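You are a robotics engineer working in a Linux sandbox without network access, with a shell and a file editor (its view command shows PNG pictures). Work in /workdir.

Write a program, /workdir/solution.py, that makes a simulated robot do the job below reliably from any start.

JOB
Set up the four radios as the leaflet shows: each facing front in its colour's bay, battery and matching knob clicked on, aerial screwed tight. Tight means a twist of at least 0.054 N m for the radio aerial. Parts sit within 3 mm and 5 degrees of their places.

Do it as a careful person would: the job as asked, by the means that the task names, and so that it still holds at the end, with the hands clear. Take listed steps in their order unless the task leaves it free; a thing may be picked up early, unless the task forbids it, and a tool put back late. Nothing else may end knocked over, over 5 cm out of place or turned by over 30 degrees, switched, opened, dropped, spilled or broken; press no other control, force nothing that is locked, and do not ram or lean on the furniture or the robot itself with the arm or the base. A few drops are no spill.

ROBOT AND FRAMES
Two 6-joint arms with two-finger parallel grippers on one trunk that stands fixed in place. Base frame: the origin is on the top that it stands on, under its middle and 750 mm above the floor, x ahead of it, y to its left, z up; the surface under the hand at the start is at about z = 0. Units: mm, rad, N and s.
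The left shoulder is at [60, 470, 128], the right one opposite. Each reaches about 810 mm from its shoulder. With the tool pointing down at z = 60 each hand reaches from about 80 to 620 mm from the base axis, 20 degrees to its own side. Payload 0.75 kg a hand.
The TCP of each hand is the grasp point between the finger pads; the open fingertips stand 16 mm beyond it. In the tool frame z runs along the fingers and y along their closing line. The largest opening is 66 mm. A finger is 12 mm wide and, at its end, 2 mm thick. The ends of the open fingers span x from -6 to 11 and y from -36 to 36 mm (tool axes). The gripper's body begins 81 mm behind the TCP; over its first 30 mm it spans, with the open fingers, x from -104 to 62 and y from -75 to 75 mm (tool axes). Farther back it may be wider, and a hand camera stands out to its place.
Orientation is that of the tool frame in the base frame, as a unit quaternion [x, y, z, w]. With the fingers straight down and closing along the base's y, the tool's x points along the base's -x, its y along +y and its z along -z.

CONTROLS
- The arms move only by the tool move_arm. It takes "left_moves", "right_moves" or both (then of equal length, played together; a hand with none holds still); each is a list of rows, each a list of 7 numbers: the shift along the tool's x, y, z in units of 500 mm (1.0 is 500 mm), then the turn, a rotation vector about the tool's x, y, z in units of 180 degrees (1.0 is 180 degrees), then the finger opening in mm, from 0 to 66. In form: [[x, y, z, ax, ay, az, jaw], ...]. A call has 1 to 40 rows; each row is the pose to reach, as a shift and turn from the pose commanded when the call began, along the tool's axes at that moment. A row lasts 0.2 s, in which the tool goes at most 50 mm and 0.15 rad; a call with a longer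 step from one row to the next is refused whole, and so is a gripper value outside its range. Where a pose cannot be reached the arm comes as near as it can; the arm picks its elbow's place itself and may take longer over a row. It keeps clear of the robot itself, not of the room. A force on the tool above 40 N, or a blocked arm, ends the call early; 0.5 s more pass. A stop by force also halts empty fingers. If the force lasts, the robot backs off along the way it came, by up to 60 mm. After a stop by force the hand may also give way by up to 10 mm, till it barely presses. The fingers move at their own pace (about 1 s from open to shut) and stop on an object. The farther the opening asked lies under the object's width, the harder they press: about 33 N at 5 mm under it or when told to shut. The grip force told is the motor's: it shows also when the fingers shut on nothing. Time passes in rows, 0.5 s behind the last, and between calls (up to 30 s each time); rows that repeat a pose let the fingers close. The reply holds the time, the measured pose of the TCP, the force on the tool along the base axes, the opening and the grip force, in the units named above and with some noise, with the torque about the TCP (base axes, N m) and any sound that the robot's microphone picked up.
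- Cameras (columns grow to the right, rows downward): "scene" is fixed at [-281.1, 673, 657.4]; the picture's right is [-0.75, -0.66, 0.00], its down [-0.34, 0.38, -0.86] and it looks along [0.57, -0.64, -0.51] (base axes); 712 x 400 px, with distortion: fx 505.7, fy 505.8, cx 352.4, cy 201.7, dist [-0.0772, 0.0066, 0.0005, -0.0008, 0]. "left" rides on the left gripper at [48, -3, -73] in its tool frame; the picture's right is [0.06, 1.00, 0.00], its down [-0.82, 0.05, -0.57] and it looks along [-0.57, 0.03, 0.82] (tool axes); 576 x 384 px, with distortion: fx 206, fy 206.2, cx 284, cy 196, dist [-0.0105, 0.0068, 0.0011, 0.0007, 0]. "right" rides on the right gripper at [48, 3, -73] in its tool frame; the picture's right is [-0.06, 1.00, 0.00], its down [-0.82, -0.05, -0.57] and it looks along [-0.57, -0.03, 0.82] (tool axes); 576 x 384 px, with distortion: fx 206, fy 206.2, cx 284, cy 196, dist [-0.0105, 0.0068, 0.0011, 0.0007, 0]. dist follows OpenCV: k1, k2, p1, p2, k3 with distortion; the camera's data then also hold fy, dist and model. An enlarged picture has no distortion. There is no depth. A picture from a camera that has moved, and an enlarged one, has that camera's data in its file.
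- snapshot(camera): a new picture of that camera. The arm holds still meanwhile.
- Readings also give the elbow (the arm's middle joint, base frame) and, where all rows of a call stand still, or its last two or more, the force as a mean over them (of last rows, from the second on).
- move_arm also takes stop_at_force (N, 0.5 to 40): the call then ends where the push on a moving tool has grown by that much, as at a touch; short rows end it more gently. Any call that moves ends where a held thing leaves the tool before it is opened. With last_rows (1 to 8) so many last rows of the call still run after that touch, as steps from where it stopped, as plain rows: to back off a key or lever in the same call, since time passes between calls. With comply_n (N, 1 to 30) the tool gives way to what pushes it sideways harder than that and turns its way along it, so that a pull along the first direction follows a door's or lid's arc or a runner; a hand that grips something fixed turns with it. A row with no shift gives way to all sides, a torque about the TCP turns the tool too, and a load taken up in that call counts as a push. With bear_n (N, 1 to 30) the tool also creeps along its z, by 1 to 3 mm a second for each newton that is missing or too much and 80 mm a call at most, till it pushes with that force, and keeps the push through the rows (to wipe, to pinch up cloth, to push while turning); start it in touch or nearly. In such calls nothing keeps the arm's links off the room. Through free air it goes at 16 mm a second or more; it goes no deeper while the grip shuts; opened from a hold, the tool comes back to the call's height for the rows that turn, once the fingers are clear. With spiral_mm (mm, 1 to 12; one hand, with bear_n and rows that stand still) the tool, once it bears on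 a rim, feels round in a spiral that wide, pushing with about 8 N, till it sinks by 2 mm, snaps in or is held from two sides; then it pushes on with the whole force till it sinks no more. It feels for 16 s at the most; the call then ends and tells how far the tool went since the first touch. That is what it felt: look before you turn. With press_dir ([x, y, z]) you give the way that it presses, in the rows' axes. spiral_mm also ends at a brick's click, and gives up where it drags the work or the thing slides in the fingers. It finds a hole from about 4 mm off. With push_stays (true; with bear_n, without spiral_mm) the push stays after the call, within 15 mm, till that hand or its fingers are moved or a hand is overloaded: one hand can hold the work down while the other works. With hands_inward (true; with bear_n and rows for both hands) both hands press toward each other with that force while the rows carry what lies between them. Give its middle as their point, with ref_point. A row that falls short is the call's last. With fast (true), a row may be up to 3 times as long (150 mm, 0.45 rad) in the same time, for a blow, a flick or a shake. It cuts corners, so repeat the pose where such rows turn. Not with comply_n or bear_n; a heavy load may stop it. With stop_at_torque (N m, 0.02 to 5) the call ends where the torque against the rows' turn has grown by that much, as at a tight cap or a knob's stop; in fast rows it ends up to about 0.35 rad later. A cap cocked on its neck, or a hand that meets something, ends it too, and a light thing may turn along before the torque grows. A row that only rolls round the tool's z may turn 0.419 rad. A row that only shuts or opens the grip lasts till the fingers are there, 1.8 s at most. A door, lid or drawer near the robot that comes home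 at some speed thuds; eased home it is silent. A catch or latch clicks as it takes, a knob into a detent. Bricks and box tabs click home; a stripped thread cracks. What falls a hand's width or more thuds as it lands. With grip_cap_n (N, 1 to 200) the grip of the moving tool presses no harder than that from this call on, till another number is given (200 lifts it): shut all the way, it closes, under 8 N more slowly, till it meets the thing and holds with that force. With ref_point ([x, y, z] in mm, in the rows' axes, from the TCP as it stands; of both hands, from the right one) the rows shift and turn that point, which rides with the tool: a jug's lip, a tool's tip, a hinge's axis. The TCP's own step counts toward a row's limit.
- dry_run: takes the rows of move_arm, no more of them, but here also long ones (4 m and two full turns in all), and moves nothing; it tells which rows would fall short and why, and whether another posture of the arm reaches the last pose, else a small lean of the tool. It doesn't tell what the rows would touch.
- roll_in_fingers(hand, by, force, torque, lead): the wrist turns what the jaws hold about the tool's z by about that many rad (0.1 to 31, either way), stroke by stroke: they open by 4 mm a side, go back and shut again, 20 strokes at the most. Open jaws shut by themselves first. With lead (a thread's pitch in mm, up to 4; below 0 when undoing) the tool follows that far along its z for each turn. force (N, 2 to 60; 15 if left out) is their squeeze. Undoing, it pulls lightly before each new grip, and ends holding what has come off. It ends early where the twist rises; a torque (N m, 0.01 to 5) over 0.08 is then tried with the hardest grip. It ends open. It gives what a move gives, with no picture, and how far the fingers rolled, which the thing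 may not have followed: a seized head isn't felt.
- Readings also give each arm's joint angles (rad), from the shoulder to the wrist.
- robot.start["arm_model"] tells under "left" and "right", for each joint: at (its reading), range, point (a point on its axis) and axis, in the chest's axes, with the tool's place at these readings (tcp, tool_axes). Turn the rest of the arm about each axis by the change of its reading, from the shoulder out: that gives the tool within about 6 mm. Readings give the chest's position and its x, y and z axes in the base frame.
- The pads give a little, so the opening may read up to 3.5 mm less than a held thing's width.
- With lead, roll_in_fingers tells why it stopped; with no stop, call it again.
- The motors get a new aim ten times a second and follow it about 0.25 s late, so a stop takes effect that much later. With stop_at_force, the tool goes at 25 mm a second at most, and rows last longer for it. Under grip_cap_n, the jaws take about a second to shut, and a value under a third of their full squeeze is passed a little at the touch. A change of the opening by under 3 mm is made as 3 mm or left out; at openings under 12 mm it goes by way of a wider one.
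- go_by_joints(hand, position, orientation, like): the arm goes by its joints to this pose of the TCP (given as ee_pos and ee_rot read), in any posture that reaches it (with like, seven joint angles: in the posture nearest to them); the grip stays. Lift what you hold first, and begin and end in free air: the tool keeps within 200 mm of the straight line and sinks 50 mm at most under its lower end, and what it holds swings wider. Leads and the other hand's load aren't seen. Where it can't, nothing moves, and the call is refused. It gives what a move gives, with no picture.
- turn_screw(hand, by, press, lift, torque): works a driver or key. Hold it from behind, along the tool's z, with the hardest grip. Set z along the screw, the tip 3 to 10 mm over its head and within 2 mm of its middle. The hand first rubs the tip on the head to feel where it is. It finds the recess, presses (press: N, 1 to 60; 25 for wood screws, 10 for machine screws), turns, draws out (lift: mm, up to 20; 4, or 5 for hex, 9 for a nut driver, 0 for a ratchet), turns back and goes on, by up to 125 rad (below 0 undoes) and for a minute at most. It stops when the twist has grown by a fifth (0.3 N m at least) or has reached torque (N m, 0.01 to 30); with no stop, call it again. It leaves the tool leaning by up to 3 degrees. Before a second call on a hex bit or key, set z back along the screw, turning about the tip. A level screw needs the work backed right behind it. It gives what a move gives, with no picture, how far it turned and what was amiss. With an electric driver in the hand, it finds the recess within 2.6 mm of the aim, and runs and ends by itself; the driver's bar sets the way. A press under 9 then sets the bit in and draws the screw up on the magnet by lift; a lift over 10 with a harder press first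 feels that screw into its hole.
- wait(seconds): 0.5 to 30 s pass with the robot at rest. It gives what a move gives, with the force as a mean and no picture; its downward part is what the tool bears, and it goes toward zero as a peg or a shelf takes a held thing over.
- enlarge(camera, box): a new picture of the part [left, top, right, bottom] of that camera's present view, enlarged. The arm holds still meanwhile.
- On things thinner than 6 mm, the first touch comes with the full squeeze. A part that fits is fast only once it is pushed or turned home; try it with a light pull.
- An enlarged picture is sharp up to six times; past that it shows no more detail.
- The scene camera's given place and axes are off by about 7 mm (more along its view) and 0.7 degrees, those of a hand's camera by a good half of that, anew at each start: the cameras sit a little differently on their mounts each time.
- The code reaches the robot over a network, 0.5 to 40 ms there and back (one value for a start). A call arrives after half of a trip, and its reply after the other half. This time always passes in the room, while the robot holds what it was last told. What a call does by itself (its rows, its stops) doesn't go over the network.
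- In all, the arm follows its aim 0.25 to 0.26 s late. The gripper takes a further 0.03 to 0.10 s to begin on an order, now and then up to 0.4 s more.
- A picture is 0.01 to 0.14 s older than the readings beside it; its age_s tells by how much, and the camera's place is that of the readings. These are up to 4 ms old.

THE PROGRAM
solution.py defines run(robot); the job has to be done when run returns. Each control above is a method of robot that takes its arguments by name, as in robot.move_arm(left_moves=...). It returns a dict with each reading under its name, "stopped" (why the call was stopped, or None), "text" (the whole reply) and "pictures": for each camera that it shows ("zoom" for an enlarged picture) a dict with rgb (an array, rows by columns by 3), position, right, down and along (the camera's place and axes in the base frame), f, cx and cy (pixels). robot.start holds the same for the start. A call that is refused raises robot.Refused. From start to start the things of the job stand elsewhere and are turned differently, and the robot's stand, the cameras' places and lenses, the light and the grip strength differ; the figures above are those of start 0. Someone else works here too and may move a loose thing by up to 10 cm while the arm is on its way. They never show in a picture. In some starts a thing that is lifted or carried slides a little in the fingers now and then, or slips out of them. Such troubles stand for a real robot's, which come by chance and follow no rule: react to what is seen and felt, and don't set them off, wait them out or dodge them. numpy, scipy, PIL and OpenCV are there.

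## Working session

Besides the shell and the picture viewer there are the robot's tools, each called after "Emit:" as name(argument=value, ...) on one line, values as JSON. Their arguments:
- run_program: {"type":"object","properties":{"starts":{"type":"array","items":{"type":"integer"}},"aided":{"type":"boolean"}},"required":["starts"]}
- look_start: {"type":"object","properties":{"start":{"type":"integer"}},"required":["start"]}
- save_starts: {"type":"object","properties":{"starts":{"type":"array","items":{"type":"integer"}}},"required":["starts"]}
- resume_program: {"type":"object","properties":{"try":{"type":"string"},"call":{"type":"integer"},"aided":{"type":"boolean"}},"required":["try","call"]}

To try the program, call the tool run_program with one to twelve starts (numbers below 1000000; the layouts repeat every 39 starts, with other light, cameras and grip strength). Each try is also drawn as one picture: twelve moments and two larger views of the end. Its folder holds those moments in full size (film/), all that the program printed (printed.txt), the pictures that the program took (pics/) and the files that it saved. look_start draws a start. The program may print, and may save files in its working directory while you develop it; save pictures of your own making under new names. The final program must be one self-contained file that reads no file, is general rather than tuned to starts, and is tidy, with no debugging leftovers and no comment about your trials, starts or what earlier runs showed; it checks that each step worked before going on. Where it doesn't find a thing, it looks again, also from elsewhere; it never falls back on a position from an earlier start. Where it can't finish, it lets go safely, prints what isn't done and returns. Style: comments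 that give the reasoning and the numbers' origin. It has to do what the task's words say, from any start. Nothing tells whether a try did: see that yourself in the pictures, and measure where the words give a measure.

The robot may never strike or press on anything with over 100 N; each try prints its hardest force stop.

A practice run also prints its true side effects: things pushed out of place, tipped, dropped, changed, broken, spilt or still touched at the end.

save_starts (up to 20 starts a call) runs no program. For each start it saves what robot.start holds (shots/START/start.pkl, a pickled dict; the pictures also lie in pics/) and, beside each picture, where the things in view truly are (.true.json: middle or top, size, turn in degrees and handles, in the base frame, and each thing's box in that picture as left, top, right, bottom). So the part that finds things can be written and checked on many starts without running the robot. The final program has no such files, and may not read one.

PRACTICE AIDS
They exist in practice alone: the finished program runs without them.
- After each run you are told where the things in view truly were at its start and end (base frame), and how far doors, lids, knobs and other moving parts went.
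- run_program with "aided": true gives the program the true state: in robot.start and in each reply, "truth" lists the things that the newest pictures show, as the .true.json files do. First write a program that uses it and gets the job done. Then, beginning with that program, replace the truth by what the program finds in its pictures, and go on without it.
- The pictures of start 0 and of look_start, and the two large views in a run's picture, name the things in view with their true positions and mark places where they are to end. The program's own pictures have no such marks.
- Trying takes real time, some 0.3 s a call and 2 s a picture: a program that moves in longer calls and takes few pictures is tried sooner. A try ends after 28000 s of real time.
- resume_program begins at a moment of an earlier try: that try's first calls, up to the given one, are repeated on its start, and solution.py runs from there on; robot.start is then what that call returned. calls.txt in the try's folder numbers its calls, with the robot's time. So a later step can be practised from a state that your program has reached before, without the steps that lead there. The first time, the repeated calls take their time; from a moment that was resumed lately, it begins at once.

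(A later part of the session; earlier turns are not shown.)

```bash
cd /workdir; ls; ls runs | tail -5; wc -l src/*.py dev/*.py; cat src/a_base.py src/b_arm.py
```

```text
__pycache__
dev
pics
runs
shots
solution.py
src
start0
007_start16
009_start10
009_start6
010_start6
011_start0
    91 src/a_base.py
   243 src/b_arm.py
   143 src/c_shapes.py
   352 src/d_vision.py
   482 src/e_job.py
    10 dev/an4.py
    38 dev/cal0.py
    23 dev/cal1.py
    88 dev/cal10.py
    17 dev/cal11.py
    60 dev/cal2.py
    12 dev/cal3.py
    35 dev/cal4.py
    46 dev/cal5.py
    14 dev/cal6.py
    43 dev/cal7.py
    39 dev/cal8.py
    20 dev/cal9.py
    25 dev/e1.py
    26 dev/e2.py
    20 dev/e3.py
    48 dev/e4.py
    42 dev/e5.py
    37 dev/e6.py
    45 dev/explib.py
    46 dev/hook.py
    20 dev/kin.py
    30 dev/lib.py
    15 dev/mont.py
     5 dev/show.py
     8 dev/t1.py
     9 dev/t2.py
     5 dev/t3.py
    30 dev/v1.py
   104 dev/vis.py
  2271 total
"""Sets up four radios in their charger: radios, batteries, knobs, aerials, in the leaflet's order.

The arms' readings are off by degrees and the fits leave about a millimetre of room, so everything
rests on the hand cameras: models of the parts are fitted to the edges in the pictures, first to
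calibrate each arm, then from close by before every grasp and every insertion.
Units are mm, rad and N unless a name or comment says degrees. Poses are 4 x 4 matrices.
"""
import itertools
import math

import cv2
import numpy as np
from scipy.optimize import least_squares, nnls
from scipy.spatial.transform import Rotation

DEG = math.pi / 180
X, Y, Z = np.eye(3)


class Trouble(Exception):
    """A step did not work; the text says which."""


# ---------------------------------------------------------------- poses

def pose(rotation=None, position=(0, 0, 0)):
    T = np.eye(4)
    T[:3, 3] = position
    if rotation is not None:
        T[:3, :3] = rotation
    return T


def turn(vector):
    return cv2.Rodrigues(np.asarray(vector, float))[0]


def shift(x=0.0, y=0.0, z=0.0):
    return pose(None, (x, y, z))


def upright(x, y, z, yaw):
    return pose(turn(Z * yaw), (x, y, z))


def inverse(T):
    return pose(T[:3, :3].T, -T[:3, :3].T @ T[:3, 3])


def apply(T, points):
    return np.asarray(points, float) @ T[:3, :3].T + T[:3, 3]


def from_twist(v):
    return pose(turn(v[3:]), v[:3])


def to_twist(T):
    return np.r_[T[:3, 3], Rotation.from_matrix(T[:3, :3]).as_rotvec()]


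def yaw_of(T):
    return math.atan2(T[1, 0], T[0, 0])


def tilt_of(T):
    return math.acos(min(1.0, T[2, 2]))


def unit(v):
    return v / np.maximum(np.linalg.norm(v, axis=-1, keepdims=True), 1e-9)


def wrap(angle):
    return (angle + math.pi) % (2 * math.pi) - math.pi


def axes_pose(axes, position):
    """Pose from three rounded axes, made orthonormal again."""
    u, _, v = np.linalg.svd(np.transpose(axes))
    return pose(u @ v, position)


def camera_pose(picture):
    return axes_pose([picture['right'], picture['down'], picture['along']], picture['position'])


def hand_down(position, yaw):
    """Tool pose with the fingers straight down and the camera on the side that yaw points to."""
    return pose(turn(Z * yaw) @ np.diag([1.0, -1.0, -1.0]), position)


# ---------------------------------------------------------------- one arm

JOINTS = [0, 1, 3, 4, 5, 6]     # the third of the seven readings is no joint
WRIST = 200.0                   # from the wrist's centre to the TCP (arm model)
STRETCH = 600.0                 # shoulder to wrist: 606 when straight, less a margin
ELBOW_CRANK = 0.197             # the elbow's reading when the arm is straight (arm model)
ROLL_LIMIT = 164 * DEG          # the robot allows the last joint 170 degrees each way
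FINGERTIP = 16.0
PAD_X = 2.6                     # the middle of the pads lies this far along the tool's x
STIFFNESS = 250.0               # N m per rad of shoulder and elbow, measured by pressing on the table
# Friction holds a joint until its command leads by about this much. These are three quarters of
# the measured leads, so that making up for them errs on the short side.
PLAY = np.array([0.17, 0.80, 0.50, 0.18, 0.28, 0.20]) * DEG


class Chain:
    """The nominal kinematics given in robot.start."""

    def __init__(self, start, side):
        model, chest = start['arm_model'][side], np.array(start['chest position'])
        self.at = np.array(model['at'])[JOINTS]
        self.points = np.array(model['point'])[JOINTS] + chest
        self.axes = unit(np.array(model['axis'])[JOINTS])
        self.tool = axes_pose(model['tool_axes'], model['tcp'] + chest)
        self.shoulder = self.points[1]

    def forward(self, q):
        """The tool's pose, and each joint's axis and a point on it."""
        T, axes, points = np.eye(4), [], []
        for axis, point, angle in zip(self.axes, self.points, q - self.at):
            axes.append(T[:3, :3] @ axis)
            points.append(apply(T, point))
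            R = turn(axis * angle)
            T = T @ pose(R, point - R @ point)
        return T @ self.tool, np.array(axes), np.array(points)

    def solve(self, goal, q):
        """Joint angles for a pose, by Newton's method from q."""
        for _ in range(40):
            T, axes, points = self.forward(q)
            spin = to_twist(goal @ inverse(T))[3:]
            error = np.r_[goal[:3, 3] - T[:3, 3], WRIST * spin]
            if np.abs(error).max() < 2e-3:
                break
            J = np.r_[np.cross(axes, T[:3, 3] - points).T, WRIST * axes.T]
            step = np.linalg.solve(J.T @ J + np.eye(6), J.T @ error)
            q = q + step / max(1.0, np.abs(step).max() / 0.4)
        return q

    def overhang(self, q):
        """How far the hand hangs out from the shoulder and elbow (m): their load goes with it."""
        T, axes, points = self.forward(q)
        return np.array([axes[j] @ np.cross(T[:3, 3] - points[j], -Z) if j in (1, 2) else 0.0
                         for j in range(6)]) / 1000


class Arm:
    """Moves one hand to true poses, given a calibration of its readings."""

    # The calibration: joint offsets, shift and turn of the arm's foot, shift and turn of the camera
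    # on its mount, sag of shoulder and elbow per metre of overhang. SPREAD is what to expect of each.
    SPREAD = np.r_[[2.5 * DEG] * 6, [6.0] * 3, [0.7 * DEG] * 3, [4.0] * 3, [0.5 * DEG] * 3, [1.5 * DEG] * 2]

    def __init__(self, robot, side):
        self.robot, self.side = robot, side
        self.sign = 1 if side == 'left' else -1
        self.chain = Chain(robot.start, side)
        self.cal = np.zeros(len(self.SPREAD))
        self.clicked = False
        self.take_readings(robot.start)
        self.mount = inverse(self.read) @ camera_pose(robot.start['pictures'][side])
        self.jaw = 66.0
        self.held = None
        self.white = None           # the table's colour in this camera
        self.mount_misfit = None    # how well a pose of the camera explains the fingers' edges
        self.forget_command()

    def take_readings(self, reply):
        side = self.side
        self.read = pose(Rotation.from_quat(reply[side + '_ee_rot']).as_matrix(), reply[side + '_ee_pos'])
        # The pose is read more finely than the joints, so their angles are worked out from it.
        self.q = self.chain.solve(self.read, np.array(reply[side + '_joint angles'])[JOINTS])
        self.force = np.array(reply[side + '_wrist_force'])
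        self.width = reply[side + '_gripper_width']
        self.reply = reply
        self.clicked |= 'click' in reply['text']

    def forget_command(self):
        """Rows count from the commanded pose, which is never told; after a stop it is near the tool."""
        self.aim, self.aim_q, self.play = self.read.copy(), self.q.copy(), np.zeros(6)

    def offsets(self, q, cal):
        return cal[:6] + np.r_[0, cal[18:20], 0, 0, 0] * self.chain.overhang(q)

    def foot(self, cal):
        return shift(*self.chain.shoulder) @ from_twist(cal[6:12]) @ shift(*-self.chain.shoulder)

    def tool_at(self, q, cal=None):
        cal = self.cal if cal is None else cal
        return self.foot(cal) @ self.chain.forward(q + self.offsets(q, cal))[0]

    def eye(self, cal=None):
        """The camera's true pose in the tool frame."""
        return self.mount @ from_twist((self.cal if cal is None else cal)[12:18])

    @property
    def tool(self):
        return self.tool_at(self.q)

    def joints_for(self, goal, near=None):
        """Readings at which the tool is truly at goal: near given ones, else elbow up, wrist unwound."""
        if near is None:
            out = goal[:3, 3] - WRIST * goal[:3, 2] - self.chain.shoulder
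            bearing = math.atan2(out[1], out[0])
            bend = math.acos(min(np.linalg.norm(out) / 606, 0.995))
            shoulder = math.acos(unit(out)[2]) - bend - ELBOW_CRANK
            elbow = 2 * bend + ELBOW_CRANK
            seed = np.array([bearing, shoulder, elbow, 0.0, math.pi - shoulder - elbow,
                             wrap(bearing - yaw_of(goal) + math.pi)])
        else:
            seed = near + self.offsets(near, self.cal)
        true = self.chain.solve(inverse(self.foot(self.cal)) @ goal, seed)
        q = true - self.offsets(true - self.offsets(true, self.cal), self.cal)
        if near is None:
            q[5] = wrap(q[5])
        return q

    def stretch(self, goal):
        return np.linalg.norm(apply(goal, -WRIST * Z) - apply(self.foot(self.cal), self.chain.shoulder))

    def can_reach(self, goal):
        return self.stretch(goal) <= STRETCH and abs(self.joints_for(goal)[5]) <= ROLL_LIMIT

    def tip(self):
        """The lowest point of the fingers or of what they hold, in the tool frame."""
        if self.held is None:
            return FINGERTIP * Z
        return self.held.in_hand[:3, 3]

    def leaned(self, goal):
        """The pose itself, or, if that is too far out, leaned about its tip just enough to reach it."""
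        tip = apply(goal, self.tip())
        axis = unit(np.cross(tip - self.chain.shoulder, Z))
        step = shift(*tip) @ pose(turn(axis * 0.25 * DEG)) @ shift(*-tip)
        for _ in range(200):
            if self.stretch(goal) <= STRETCH:
                break
            goal = step @ goal
        return goal

    def send(self, aims, **options):
        """Plays commanded poses as rows. False if the robot ended the call early."""
        for first in range(0, len(aims), 40):
            part = aims[first:first + 40]
            twists = [to_twist(inverse(self.aim) @ T) for T in part]
            rows = [[float(v) for v in (*t[:3] / 500, *t[3:] / math.pi, self.jaw)] for t in twists]
            self.take_readings(self.robot.move_arm(**{self.side + '_moves': rows}, **options))
            if self.reply['stopped'] or 'out of reach' in self.reply['text']:
                self.forget_command()
                return False
            self.aim = part[-1]
            self.aim_q = self.chain.solve(self.aim, self.q)
        return True

    def follow(self, path, least=0.05 * DEG):
        """Leads the joints through a list of readings. A joint that turns back is first taken across
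        its play, or the joints would set off one after the other and the tool would swerve."""
        lead = self.aim_q - self.q - self.play * PLAY
        wanted, aims, last = self.q.copy(), [], self.aim
        for q in path:
            moves = np.abs(q - wanted) > least
            self.play = np.where(moves, np.sign(q - wanted), self.play)
            wanted = np.where(moves, q, wanted)
            aim = self.chain.forward(wanted + lead + self.play * PLAY)[0]
            step = to_twist(inverse(last) @ aim)
            count = math.ceil(max(np.linalg.norm(step[:3]) / 48, np.linalg.norm(step[3:]) / 0.145, 0.5))
            aims += [last @ from_twist(step * (k + 1) / count) for k in range(count)]
            last = aim
        return self.send(aims)

    def move(self, goal, pace=35.0):
        """Straight to a true pose, at pace mm a row, easing in and out."""
        goal, here = self.leaned(goal), self.tool
        end = self.joints_for(goal)
        end[5] = np.clip(end[5], -ROLL_LIMIT - 3 * DEG, ROLL_LIMIT + 3 * DEG)
        way = goal[:3, 3] - here[:3, 3]
        angle = max(abs(end[5] - self.q[5]), np.linalg.norm(to_twist(inverse(here) @ goal)[3:]))
        count = math.ceil(1.3 * max(np.linalg.norm(way) / pace, angle / 0.13, 0.5))
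        path, q = [], self.q
        for s in np.arange(1, count) / count:
            s -= 0.5 * math.sin(2 * math.pi * s) / (2 * math.pi)
            T = self.tool_at(self.q + s * (end - self.q))
            q = self.joints_for(self.leaned(pose(T[:3, :3], here[:3, 3] + s * way)), q)
            path.append(q)
        return self.follow(path + [end])

    def miss(self, goal):
        """What the tip lacks of its place at the tool pose goal: shift and turn along the base axes."""
        here = self.tool
        return np.r_[apply(goal, self.tip()) - apply(here, self.tip()), to_twist(goal @ inverse(here))[3:]]

    def nudge(self, goal, within, reluctance=1.0):
        """One small step toward goal. A joint goes on in its last direction exactly but turns back
        only roughly, so turning back has to earn its cost."""
        _, axes, points = self.chain.forward(self.q)
        J = np.r_[np.cross(axes, apply(self.read, self.tip()) - points).T, axes.T] / within[:, None]
        error, best = self.miss(goal) / within, None
        for back in itertools.product((False, True), repeat=6):
            signs = np.where(self.play < 0, -1, 1) * np.where(back, -1, 1)
            sizes, rest = nnls(np.r_[J * signs, np.eye(6) / DEG * 0.5], np.r_[error, np.zeros(6)])
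            cost = rest ** 2 + reluctance * np.dot(back, [1, 1, 3, 1, 3, 0.5])
            if best is None or cost < best[0]:
                best = cost, sizes * signs
        return self.follow([self.q + best[1]], least=0.01 * DEG)

    def glide(self, goal, across):
        """Sinks to goal in small steps, steering on the way: joints that keep moving hold a line far
        better than joints that are corrected from rest. True if the tip ends within across mm."""
        within = np.array([0.85 * across] * 2 + [2.0] + [0.6 * DEG] * 3)
        height = -self.miss(goal)[2]
        for above in np.linspace(height, 0, max(1, round(height / 3)) + 1)[1:]:
            if not self.nudge(self.leaned(shift(z=above) @ goal), within):
                return False
        return np.linalg.norm(self.miss(goal)[:2]) <= across

    def sink(self, depth):
        """Moves the command straight down by depth, whether or not the tool can follow."""
        step = self.joints_for(shift(z=-depth) @ self.tool, self.q) - self.q
        return self.send([self.chain.forward(self.aim_q + step)[0]])

    def bear(self, force):
        """In contact, adds to the downward push by loading shoulder and elbow alone. Sinking the command
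        would load the wrist too and push sideways by a third as much."""
        return self.send([self.chain.forward(self.aim_q + force * self.chain.overhang(self.q) / STIFFNESS)[0]])

    def grip(self, opening):
        self.jaw = float(opening)
        return self.send([self.aim] * 2)

    def wait(self, seconds):
        self.take_readings(self.robot.wait(seconds=seconds))
```

```bash
cd /workdir; cat src/c_shapes.py src/d_vision.py
```

```text
# ---------------------------------------------------------------- the parts' shapes

class Shape:
    """A part in its own frame (origin under its middle, front toward -y): solids, which hide things
    and must not be hit, and short pieces of edge, which are looked for in pictures."""

    def __init__(self, tint=None, is_round=False, spacing=2.5):
        self.tint, self.is_round, self.spacing = tint, is_round, spacing
        self.boxes, self.rods = [], []
        self.edges = np.zeros((0, 14))      # centre, direction, the two faces' normals, rounding, side

    def add_edge(self, centres, direction, normal1, normal2, rounding, side=0):
        count = len(centres)
        columns = [np.broadcast_to(v, (count, 3)) for v in (centres, direction, normal1, normal2)]
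        columns += [np.broadcast_to(v, count) for v in (rounding, side)]
        self.edges = np.r_[self.edges, np.column_stack(columns)]

    def steps(self, start, end):
        return np.linspace(start, end, max(3, int(np.linalg.norm(np.subtract(end, start)) / self.spacing)))

    def box(self, low, high, rounding, open_end=0):
        """open_end -1 or 1: the bottom or top runs into another solid and shows no edge."""
        low, high = np.array(low, float), np.array(high, float)
        self.boxes.append((low, high, rounding))
        middle, half = (low + high) / 2, (high - low) / 2 - rounding
        for a, b, c in ((X, Y, Z), (Y, Z, X), (Z, X, Y)):
            for n1, n2 in itertools.product((b, -b), (c, -c)):
                if open_end == 0 or (n1 + n2)[2] != open_end:
                    corner, along = middle + (n1 + n2) * half, a * (half - 1)
                    self.add_edge(self.steps(corner - along, corner + along), a, n1, n2, rounding)
        return self

    def rod(self, x, y, heights, radii, rounding, rims):
        """An upright, slightly tapered cylinder; rims tells which of bottom (-1) and top (1) show."""
        self.rods.append((np.array([x, y]), heights, radii, rounding))
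        angles = np.linspace(0, 2 * math.pi, int(5 * max(radii)), endpoint=False)
        out = np.c_[np.cos(angles), np.sin(angles), 0 * angles]
        for end, z, radius in zip((-1, 1), heights, radii):
            if end in rims:
                self.add_edge((x, y, z - end * rounding) + out * (radius - rounding), np.cross(Z, out),
                              out, end * Z, rounding)
        axis = self.steps((x, y, heights[0] + rounding + 0.5), (x, y, heights[1] - rounding - 0.5))
        for side in (-1, 1):
            self.add_edge(axis, Z, 0 * Z, 0 * Z, np.interp(axis[:, 2], heights, radii), side)
        return self

    def mark(self, left, right, front, back, z):
        """A rectangle on a top face: a label, or the rim of a hole."""
        corners = np.array([(left, front, z), (right, front, z), (right, back, z), (left, back, z)], float)
        for a, b in zip(corners, np.roll(corners, -1, 0)):
            along = unit(b - a)
            self.add_edge(self.steps(a + along, b - along), along, Z, Z, 0.0)
        return self

    def outline(self, eye):
        """The edges as seen from eye: points, directions, outward normals, and which are silhouette.
        A rounded edge shows where the line of sight grazes it, or along its middle between two lit faces."""
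        centre, along, n1, n2 = (self.edges[:, k:k + 3] for k in (0, 3, 6, 9))
        radius, side = self.edges[:, 12], self.edges[:, 13]
        sight = eye - centre
        sight -= along * np.sum(sight * along, 1)[:, None]
        lit1, lit2 = np.sum(sight * n1, 1) > radius, np.sum(sight * n2, 1) > radius
        aside = np.cross(along, unit(sight))
        aside *= np.where(side != 0, side, np.sign(np.sum(aside * (n1 + n2), 1)))[:, None]
        near = np.minimum(radius / np.maximum(np.linalg.norm(sight, axis=1), 1e-6), 1)[:, None]
        silhouette = ~(lit1 & lit2)
        out = np.where(silhouette[:, None], near * unit(sight) + np.sqrt(1 - near ** 2) * aside, unit(n1 + n2))
        seen = lit1 | lit2 | ((side != 0) & (near[:, 0] < 0.8))
        return (centre + radius[:, None] * out)[seen], along[seen], out[seen], silhouette[seen]

    def hides(self, points, eye, margin=0.0):
        """Which lines from points to eye pass through the solids, grown by margin."""
        way = eye - points
        way = np.where(np.abs(way) < 1e-9, 1e-9, way)
        first, hidden = 0.3 / np.linalg.norm(way, axis=1), np.zeros(len(points), bool)
        for low, high, rounding in self.boxes:
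            inset = 0.6 + 0.3 * rounding - margin
            a, b = (low + inset - points) / way, (high - inset - points) / way
            hidden |= np.maximum(np.minimum(a, b).max(1), first) < np.minimum(np.maximum(a, b).min(1), 1)
        for centre, heights, radii, rounding in self.rods:
            inset = 0.6 + 0.3 * rounding - margin
            off, flat = points[:, :2] - centre, np.sum(way[:, :2] ** 2, 1)
            middle = -np.sum(off * way[:, :2], 1) / flat
            half = np.sqrt(np.maximum(middle ** 2 - (np.sum(off ** 2, 1) - (min(radii) - inset) ** 2) / flat, 0))
            a, b = ((z - points[:, 2]) / way[:, 2] for z in (heights[0] + inset, heights[1] - inset))
            enter = np.maximum.reduce([middle - half, np.minimum(a, b), first])
            hidden |= enter < np.minimum(np.minimum(middle + half, np.maximum(a, b)), 1)
        return hidden

    def distance(self, points):
        """From each point to the nearest solid."""
        gaps = [np.maximum(low - points, points - high) for low, high, _ in self.boxes]
        gaps += [np.c_[np.linalg.norm(points[:, :2] - centre, axis=1) - max(radii),
                       np.maximum(heights[0] - points[:, 2], points[:, 2] - heights[1])]
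                 for centre, heights, radii, _ in self.rods]
        return np.min([np.linalg.norm(np.maximum(g, 0), axis=1) + np.minimum(g.max(1), 0) for g in gaps], 0)

    @property
    def height(self):
        return max([high[2] for _, high, _ in self.boxes] + [rod[1][1] for rod in self.rods])


# All sizes were measured by fitting these shapes to enlarged pictures of the parts.
COLOURS = ('red', 'yellow', 'green', 'blue')    # the labels, from left to right as on the leaflet
BAY_X = (-117.0, -39.0, 39.0, 117.0)
BAY_Y, BAY_FLOOR, CHARGER_TOP, LABEL_Y = 14.0, 12.0, 34.0, -31.0
BOARD_TOP = 9.0
TOWER_TOP, TOWER_Y, SLEEVE_TOP = 98.0, -9.0, 42.0
STUD, SHAFT = (-12.8, TOWER_Y), (13.2, TOWER_Y)     # for the aerial and the knob
STUD_TOP, SHAFT_TOP = 104.5, 106.5

CHARGER = Shape(spacing=4.0).box((-160, -50, 0), (160, 50, CHARGER_TOP), 0.0, open_end=-1)
for x_bay in BAY_X:
    CHARGER.mark(x_bay - 26, x_bay + 26, LABEL_Y - 11, LABEL_Y + 11, CHARGER_TOP + 0.2)

RADIO = (Shape().box((-28, -20, 0), (28, 20, SLEEVE_TOP), 0.7)
         .box((-24, -19.8, SLEEVE_TOP - 4), (24, 1.7, TOWER_TOP), 2.0, open_end=-1)
         .rod(*STUD, (TOWER_TOP, STUD_TOP), (3, 3), 0.6, rims=(1,))
         .rod(*SHAFT, (TOWER_TOP, SHAFT_TOP), (3, 3), 0.6, rims=(1,)))
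BATTERY = (Shape('grey').box((-26, -8.5, 35.5), (26, 8.5, 92), 1.8)
           .box((-24, -8.5, 0), (24, 5, 38.5), 1.0, open_end=1))
KNOB = Shape(is_round=True, spacing=1.5).rod(0, 0, (0, 17), (8.5, 8.0), 0.8, rims=(-1, 1))
AERIAL = (Shape('black', is_round=True, spacing=1.5).rod(0, 0, (0, 30), (7, 7), 0.5, rims=(-1,))
          .rod(0, 0, (36, 62), (5.4, 4.8), 1.9, rims=(1,)))
BOARD = Shape().box((-120, -110, 0), (120, 110, BOARD_TOP), 1.5)
# On a board, each battery's holder lies so from an aerial's ring; the battery's contacts face the rings.
RING_X, RING_Y, RING_TO_HOLDER, HOLDER_HEIGHT = (-89.0, 31.0), -72.0, (29.0, 74.0), 13.5


class Part:
    """A thing in the room. While it is held, in_hand is its pose in the tool frame."""

    def __init__(self, name, shape, colour=None, T=None):
        self.name, self.shape, self.colour, self.T = name, shape, colour, T
        self.tint = colour or shape.tint
        self.in_hand = None
        self.buried = 0.0       # so much of its foot is hidden in a holder
        self.home = None        # once it is fitted: the part that carries it

    def __str__(self):
        return f'{self.colour} {self.name}' if self.colour else self.name


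# ---------------------------------------------------------------- pictures

def finger_corners(width):
    """One finger's corners in the tool frame, at its tip and well back, on the side of +y."""
    y = width / 2
    return np.array([(-2.4, y, 16), (7.6, y, 16), (-2.4, y + 2, 16), (7.6, y + 2, 16),
                     (-16, y, -65), (28, y, -65), (-16, y + 32, -65), (30, y + 32, -65)])


class View:
    """A hand camera's picture, with the joint readings at which it was taken."""

    def __init__(self, arm, picture):
        self.arm, self.width = arm, arm.width
        self.q = arm.chain.solve(camera_pose(picture) @ inverse(arm.mount), arm.q)
        self.focal = np.array([picture['f'], picture.get('fy', picture['f'])])
        self.centre = np.array([picture['cx'], picture['cy']])
        self.dist = picture.get('dist')
        image = cv2.GaussianBlur(picture['rgb'].astype(np.float32), (0, 0), 0.7)
        self.size = np.array(image.shape[1::-1])
        if arm.white is None:
            arm.white = self.table_colour(image)
        self.image = image / arm.white      # the table reads 1 in each channel, whatever the light
        self.tints = {}
        self.update()

    @staticmethod
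    def table_colour(image):
        """In an overview, the table is the brighter of the nearly colourless things above the fingers."""
        pixels = image[:len(image) // 3].reshape(-1, 3)
        pixels = pixels[pixels.min(1) >= min(0.78, np.quantile(pixels.min(1) / (pixels.max(1) + 1), 0.8))
                        * (pixels.max(1) + 1)]
        light = pixels.sum(1)
        return np.median(pixels[light >= 0.8 * np.quantile(light, 0.9)], 0).astype(np.float32)

    def update(self):
        """Takes over the arm's present calibration."""
        self.tool = self.arm.tool_at(self.q)
        self.T = self.tool @ self.arm.eye()
        mask = np.zeros(self.image.shape[:2], np.uint8)
        for side in (-1, 1):
            corners = apply(inverse(self.arm.eye()), finger_corners(self.width) * (1, side, 1))
            cv2.fillConvexPoly(mask, cv2.convexHull(self.project(corners).astype(np.int32)), 1)
        self.fingers = cv2.dilate(mask, np.ones((3 + 2 * int(self.focal[0] / 150),) * 2, np.uint8))

    def project(self, points):
        """From the camera frame to pixels."""
        xy = points[..., :2] / np.maximum(points[..., 2:], 1.0)
        if self.dist is not None:
            k1, k2, p1, p2 = self.dist[:4]
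            r2 = np.minimum(np.sum(xy * xy, -1, keepdims=True), 4.0)
            xy = xy * (1 + k1 * r2 + k2 * r2 * r2 + 2 * (xy @ (p2, p1))[..., None]) + r2 * (p2, p1)
        return self.centre + self.focal * xy

    def pixels(self, points):
        return self.project(apply(inverse(self.T), points))

    def on_level(self, pixel, z):
        """Where the line of sight through a pixel meets that height (the slight distortion left out)."""
        ray = self.T[:3, :3] @ np.r_[(pixel - self.centre) / self.focal, 1]
        return self.T[:3, 3] + ray * (z - self.T[2, 3]) / min(ray[2], -0.01)

    def shows(self, pixels, in_front=False):
        """Which pixels lie in the picture and clear of the fingers, or are known to be in front of them."""
        inside = np.all((pixels > 3) & (pixels < self.size - 4), -1)
        u, v = np.moveaxis(np.clip(pixels, 0, self.size - 1).astype(int), -1, 0)
        return inside & ((self.fingers[v, u] == 0) | in_front)

    @staticmethod
    def sample(image, pixels):
        pixels = np.ascontiguousarray(pixels, np.float32)
        return cv2.remap(image, pixels, None, cv2.INTER_LINEAR, borderMode=cv2.BORDER_REPLICATE)

    def tint(self, name):
        """How well each pixel fits a colour, from 0 to 1. Yellow needs a high saturation to part it
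        from the boards' wood, whose hue is near."""
        if name not in self.tints:
            hue, saturation, value = cv2.split(cv2.cvtColor(self.image, cv2.COLOR_RGB2HSV))
            if name == 'black':
                fit = (0.42 - value) / 0.12
            elif name == 'grey':
                fit = np.minimum((0.26 - saturation) / 0.1, (value - 0.3) / 0.1)
            else:
                middle, spread, least = {'red': (2, 18, 0.35), 'yellow': (50, 14, 0.58), 'green': (135, 45, 0.25),
                                         'blue': (222, 30, 0.33), 'wood': (33, 14, 0.18)}[name]
                off = np.abs((hue - middle + 180) % 360 - 180)
                fit = np.minimum.reduce([(spread - off) / 5, (saturation - least) / 0.1, (value - 0.15) / 0.08])
            self.tints[name] = np.clip(fit, 0, 1).astype(np.float32)
        return self.tints[name]

    def outline(self, part, T, others):
        """The edges of part, standing at T, that this picture should show, in the part's frame."""
        eye = apply(inverse(T), self.T[:3, 3])
        points, along, out, silhouette = part.shape.outline(eye)
        world = apply(T, points)
        # Nothing between the fingers is hidden by them, but black does not show against them.
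        between = (np.abs(apply(inverse(self.tool), world)[:, 1]) < self.width / 2 + 2) & (part.tint != 'black')
        keep = self.shows(self.pixels(world), between) & (points[:, 2] >= part.buried - 0.5)
        keep[keep] = ~part.shape.hides(points[keep], eye)
        for other in others:
            if other is not part and keep.any():
                back = inverse(other.T if other.in_hand is None else self.tool @ other.in_hand)
                keep[keep] = ~other.shape.hides(apply(back, world[keep]), apply(back, self.T[:3, 3]), 0.5)
        return points[keep], along[keep], out[keep], silhouette[keep]

    def edges_near(self, pixels, normals, reach):
        """For each pixel the offset along its normal to the likeliest edge, and that edge's contrast."""
        offsets = np.arange(-reach - 1.5, reach + 1.51, 0.5)
        lines = pixels[:, None] + offsets[:, None] * normals[:, None]
        sideways = normals[:, None, ::-1] * (1, -1)
        profile = sum(self.sample(self.image, lines + k * sideways) for k in (-1.5, 0, 1.5)) / 3
        slope = np.linalg.norm(profile[:, 2:] - profile[:, :-2], axis=2)
        before, peak, after = slope[:, :-2], slope[:, 1:-1], slope[:, 2:]
        offsets = offsets[2:-2]
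        merit = np.where((peak >= before) & (peak > after), np.sqrt(peak) * np.exp(-0.5 * (offsets / reach) ** 2), 0)
        best = np.arange(len(merit)), merit.argmax(1)
        between = (before[best] - after[best]) / np.minimum(before[best] - 2 * peak[best] + after[best], -1e-9)
        return offsets[best[1]] + np.clip(between, -1, 1) / 4, np.where(merit[best] > 0, peak[best], 0)


def normals_in_picture(view, to_camera, points, along):
    pixels = view.project(apply(to_camera, points))
    tangents = unit(view.project(apply(to_camera, points + 0.2 * along)) - pixels)
    return pixels, tangents[:, ::-1] * (-1, 1)


def spread(across, up, tilt, yaw):
    """Uncertainty of a part's pose, in mm and degrees."""
    return np.array([across, across, up, tilt * DEG, tilt * DEG, yaw * DEG])


class Sighting:
    """A part's pose fitted to the edges in one picture, starting from a guess that is good to within
    the first of reaches (mm). The fit is held toward `expected` by the uncertainty `doubt`."""

    def __init__(self, view, part, guess, doubt, others=(), reaches=(2.0, 1.2, 0.8, 0.5, 0.5), expected=None):
        self.view, self.part, self.T = view, part, guess
        self.support, self.count = 0.0, 0
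        expected = guess if expected is None else expected
        for reach in reaches:
            points, along, _, silhouette = view.outline(part, self.T, others)
            if len(points) < 12:
                self.support = 0.0
                return
            to_camera = inverse(view.T) @ self.T
            pixels, normals = normals_in_picture(view, to_camera, points, along)
            scale = view.focal[0] / np.median(apply(to_camera, points)[:, 2])       # pixels per mm
            offsets, contrast = view.edges_near(pixels, normals, max(2.0, reach * scale))
            slopes = np.stack([np.sum((view.project(apply(to_camera, points + 0.01 * axis)) - pixels) * normals, 1)
                               for axis in (X, Y, Z)], 1) / 0.01
            J = np.c_[slopes, np.cross(points, slopes)]
            # An edge is good to a fraction of a pixel plus what the shapes lack; one that is faint,
            # or a crease in a rounded surface, counts for less.
            noise = (0.7 + 0.3 * scale) * np.where(silhouette | (part.shape is CHARGER), 1.0, 2.0)
            trust = np.clip((contrast - 0.015) / 0.04, 0, 1) / noise ** 2
            off, step = to_twist(inverse(expected) @ self.T), np.zeros(6)
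            for _ in range(4):
                weights = trust / (1 + ((offsets - J @ step) / max(0.6, reach * scale / 2.5)) ** 2)
                H = J.T @ (J * weights[:, None])
                step = np.linalg.solve(H + np.diag(doubt ** -2.0), J.T @ (weights * offsets) - off / doubt ** 2)
            self.T = self.T @ from_twist(step)
            rest = offsets - J @ step
            self.support = np.mean((np.abs(rest) < max(0.9, 0.45 * scale)) & (contrast > 0.025))
        self.count = len(points)
        self.in_camera = inverse(view.T) @ self.T
        # What this picture alone says of the pose, as six equations, none trusted beyond 0.2 mm or 0.1 degrees.
        floor = spread(0.2, 0.2, 0.1, 0.1)
        u, s, v = np.linalg.svd(J * floor * np.sqrt(weights)[:, None], full_matrices=False)
        self.rows = (s / np.hypot(1, s))[:, None] * v / floor
        self.rest = u.T @ (rest * np.sqrt(weights)) / np.hypot(1, s)

    def misfit(self, in_camera):
        return self.rows @ to_twist(inverse(self.in_camera) @ in_camera) - self.rest


def lattice(radius, step, first=X, second=Y):
    line = np.arange(-radius, radius + 0.01, step)
    return np.array([a * first + b * second for a in line for b in line])


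def scan(views, part, T, slides, others=()):
    """Slides the part's outline over a lattice of shifts. Gives the best score and pose; the score is
    near 1 if the outline lies on edges, with the part's colour inside and not outside."""
    step = np.linalg.norm(slides[1] - slides[0])
    total, weight = np.zeros(len(slides)), 1e-6
    for view in views:
        points, along, out, silhouette = view.outline(part, T, others)
        eye = apply(inverse(T), view.T[:3, 3])
        silhouette &= ~part.shape.hides(eye + 3 * (points + 2 * out - eye), eye)    # not against itself
        pick = np.linspace(0, len(points) - 1, min(len(points), 110)).astype(int)
        if silhouette[pick].sum() < 6:
            continue
        points, along, out, silhouette = points[pick], along[pick], out[pick], silhouette[pick]
        to_camera = inverse(view.T) @ T
        pixels, normals = normals_in_picture(view, to_camera, points, along)
        normals *= np.sign(np.sum(normals * (view.project(apply(to_camera, points + out)) - pixels), 1))[:, None]
        gap = max(1.5, step * view.focal[0] / np.median(apply(to_camera, points)[:, 2]))
        slid = view.pixels(apply(T, points) + slides[:, None])
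        inner, outer = slid - gap * normals, slid + gap * normals
        contrast = np.linalg.norm(view.sample(view.image, inner) - view.sample(view.image, outer), axis=2)
        tint = view.tint(part.tint)
        border = (view.sample(tint, inner) * (1 - 0.7 * view.sample(tint, outer)))[:, silhouette]
        share = min(1.0, len(points) / (40 if part.shape.is_round else 70))
        total += share * (0.4 * np.minimum(contrast / 0.2, 1).mean(1) + 0.6 * border.mean(1))
        weight += share
    best = total.argmax()
    return total[best] / max(weight, 0.6), shift(*slides[best]) @ T


def likely_spots(views, part, area, level, count):
    """Up to count places in area (x0, x1, y0, y1) where all views show the part's colour along an
    upright line and something else around it."""
    xs, ys = np.arange(area[0], area[1], 3.0), np.arange(area[2], area[3], 3.0)
    grid = np.stack(np.meshgrid(xs, ys, [level], indexing='ij'), -1)[:, :, 0]
    height, radius = part.shape.height, 16 if part.shape.is_round else 42
    core = [f * height * Z for f in (0.45, 0.65, 0.85)]
    ring = [turn(Z * a) @ (radius, 0, 0.65 * height) for a in np.arange(6) * math.pi / 3]
    means = []
    for probes in (core, ring):
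        total, seen = 0.0, 0.0
        for view, probe in itertools.product(views, probes):
            pixels = view.pixels(grid + probe)
            shown = view.shows(pixels)
            total, seen = total + shown * view.sample(view.tint(part.tint), pixels), seen + shown
        means.append(total / (seen + 0.3))
    merit = cv2.GaussianBlur(means[0] - 0.8 * means[1], (0, 0), radius / 16)
    spots = []
    while len(spots) < count and merit.max() > 0.2:
        spots.append(grid[np.unravel_index(merit.argmax(), merit.shape)])
        merit[np.linalg.norm(grid - spots[-1], axis=2) < 0.7 * radius] = 0
    return spots


def search(views, part, spots, others=(), yaws=range(0, 360, 15)):
    """The best standing pose of the part near each spot, with its score, best first."""
    found = []
    for spot in spots:
        if part.shape.is_round:
            _, T = scan(views, part, shift(*spot), lattice(9, 1.5), others)
            found.append(scan(views, part, T, lattice(2, 1), others))
            continue
        rough = [scan(views, part, upright(*spot, yaw * DEG), lattice(15, 3), others) for yaw in yaws]
        rough.sort(key=lambda hit: -hit[0])
        found.append(max((scan(views, part, T @ upright(0, 0, 0, yaw * DEG), lattice(3, 1), others)
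                          for _, T in rough[:4] for yaw in (-8, -4, 0, 4, 8)), key=lambda hit: hit[0]))
    return sorted(found, key=lambda hit: -hit[0])


def charger_from_labels(view):
    """The charger's pose as this view sees it, from two or more of its labels; None without them.
    Good to some millimetres even before the arm is calibrated."""
    blobs = []
    for colour, x in zip(COLOURS, BAY_X):
        mask = (view.tint(colour) > 0.5).astype(np.uint8)
        for contour in cv2.findContours(mask, cv2.RETR_EXTERNAL, cv2.CHAIN_APPROX_NONE)[0]:
            if len(contour) < 30 or not view.shows(contour[:, 0]).all():
                continue
            flat = np.array([view.on_level(p, CHARGER_TOP)[:2] for p in contour[::2, 0]], np.float32)
            middle, sides, _ = cv2.minAreaRect(flat)
            if 40 < max(sides) < 66 and 15 < min(sides) < 30 and cv2.contourArea(flat) > 0.75 * np.prod(sides):
                blobs.append((x, np.array(middle)))
    best = []
    for (x1, p1), (x2, p2) in itertools.combinations(blobs, 2):
        if x1 != x2 and abs(np.linalg.norm((p2 - p1) / (x2 - x1)) - 1) < 0.2:
            row = [(x, p) for x, p in blobs if np.linalg.norm(p1 + (x - x1) * (p2 - p1) / (x2 - x1) - p) < 14]
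            if len(row) > len(best):
                best = row
    if not best:
        return None
    (x1, p1), (x2, p2) = best[0], best[-1]
    guess = upright(*p1, 0, math.atan2(*(p2 - p1)[::-1])) @ shift(-x1, -LABEL_Y)
    labels = np.array([(x, LABEL_Y, CHARGER_TOP) for x, _ in best])
    pixels = view.pixels([(*p, CHARGER_TOP) for _, p in best])
    loose = spread(30, 10, 2, 10) if not view.arm.cal[:6].any() else spread(30, 3, 0.6, 10)

    def misfit(v):
        return np.r_[(view.pixels(apply(guess @ from_twist(v * loose), labels)) - pixels).ravel() / 0.5, v]

    return guess @ from_twist(least_squares(misfit, np.zeros(6)).x * loose)


def calibrate_mount(arm, views):
    """Finds how the camera sits on the hand from three edges of each finger: the tip, the far inner
    edge and the near outer edge."""
    lines = []
    for view in views:
        y = view.width / 2
        ends = [((-1.6, y, 16), (6.8, y, 16)), ((-2.7, y, 14), (-7.2, y, -14)), ((8.1, y + 2.4, 14), (15.1, y + 11.3, -14))]
        points = np.concatenate([np.linspace(a, b, 14) for a, b in ends])
        along = np.repeat([unit(np.subtract(b, a)) for a, b in ends], 14, 0)
        lines.append((np.r_[points, points * (1, -1, 1)], np.r_[along, along * (1, -1, 1)]))

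    def contrast(move):
        total = 0.0
        for view, (points, along) in zip(views, lines):
            pixels, normals = normals_in_picture(view, inverse(arm.mount @ shift(*move)), points, along)
            inner, outer = (view.sample(view.tint('black'), pixels[None] + k * normals) for k in (-5, 5))
            total += np.abs(inner - outer).sum()
        return total

    mount = np.zeros(6)
    for radius, step in ((12, 2.0), (2, 0.7)):
        line = np.arange(-radius, radius + 0.01, step)
        mount[:3] = max((mount[:3] + move for move in itertools.product(line, repeat=3)), key=contrast)
    for reach in (8, 5, 3, 3):
        targets = []
        for view, (points, along) in zip(views, lines):
            pixels, normals = normals_in_picture(view, inverse(arm.mount @ from_twist(mount)), points, along)
            offsets, strength = view.edges_near(pixels, normals, reach)
            targets.append((pixels + offsets[:, None] * normals, normals * (strength > 0.03)[:, None]))

        def misfit(v):
            back = inverse(arm.mount @ from_twist(v))
            return np.concatenate([np.sum((view.project(apply(back, points)) - pixels) * normals, 1)
                                   for view, (points, _), (pixels, normals) in zip(views, lines, targets)]
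                                  + [v / Arm.SPREAD[12:18]])

        mount = least_squares(misfit, mount, loss='soft_l1', x_scale=Arm.SPREAD[12:18]).x
    arm.cal[12:18] = mount
    arm.mount_misfit = misfit
    return np.median(np.abs(misfit(mount)))


def calibrate(arm, sightings, movable):
    """Fits the arm's calibration, and the places of the movable parts, to all its sightings."""
    count = len(arm.cal)
    views = {s.view for s in sightings}
    scales = np.r_[Arm.SPREAD, np.tile([30, 30, 10 * DEG], len(movable))]

    def places(v):
        moved = {part: part.T @ upright(x, y, 0, yaw) for part, (x, y, yaw) in zip(movable, v[count:].reshape(-1, 3))}
        return {s.part: moved.get(s.part, s.part.T) for s in sightings}

    def misfit(scaled):
        v = scaled * scales
        cameras = {view: inverse(arm.tool_at(view.q, v[:count]) @ arm.eye(v[:count])) for view in views}
        at = places(v)
        errors = [s.misfit(cameras[s.view] @ at[s.part]) for s in sightings]
        # A sighting that is far off, as of a part that was moved since, loses its say.
        errors = [e * (1 + e @ e / 20) ** -0.4 for e in errors]
        fingers = arm.mount_misfit(v[12:18])
        return np.concatenate(errors + [0.5 * fingers / (1 + fingers ** 2) ** 0.25, scaled])

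    start = np.r_[arm.cal, np.zeros(3 * len(movable))] / scales
    v = least_squares(misfit, start, max_nfev=15, ftol=1e-3, diff_step=1e-5).x * scales
    arm.cal = v[:count]
    for part, T in places(v).items():
        part.T = T
    for view in views:
        view.update()
```

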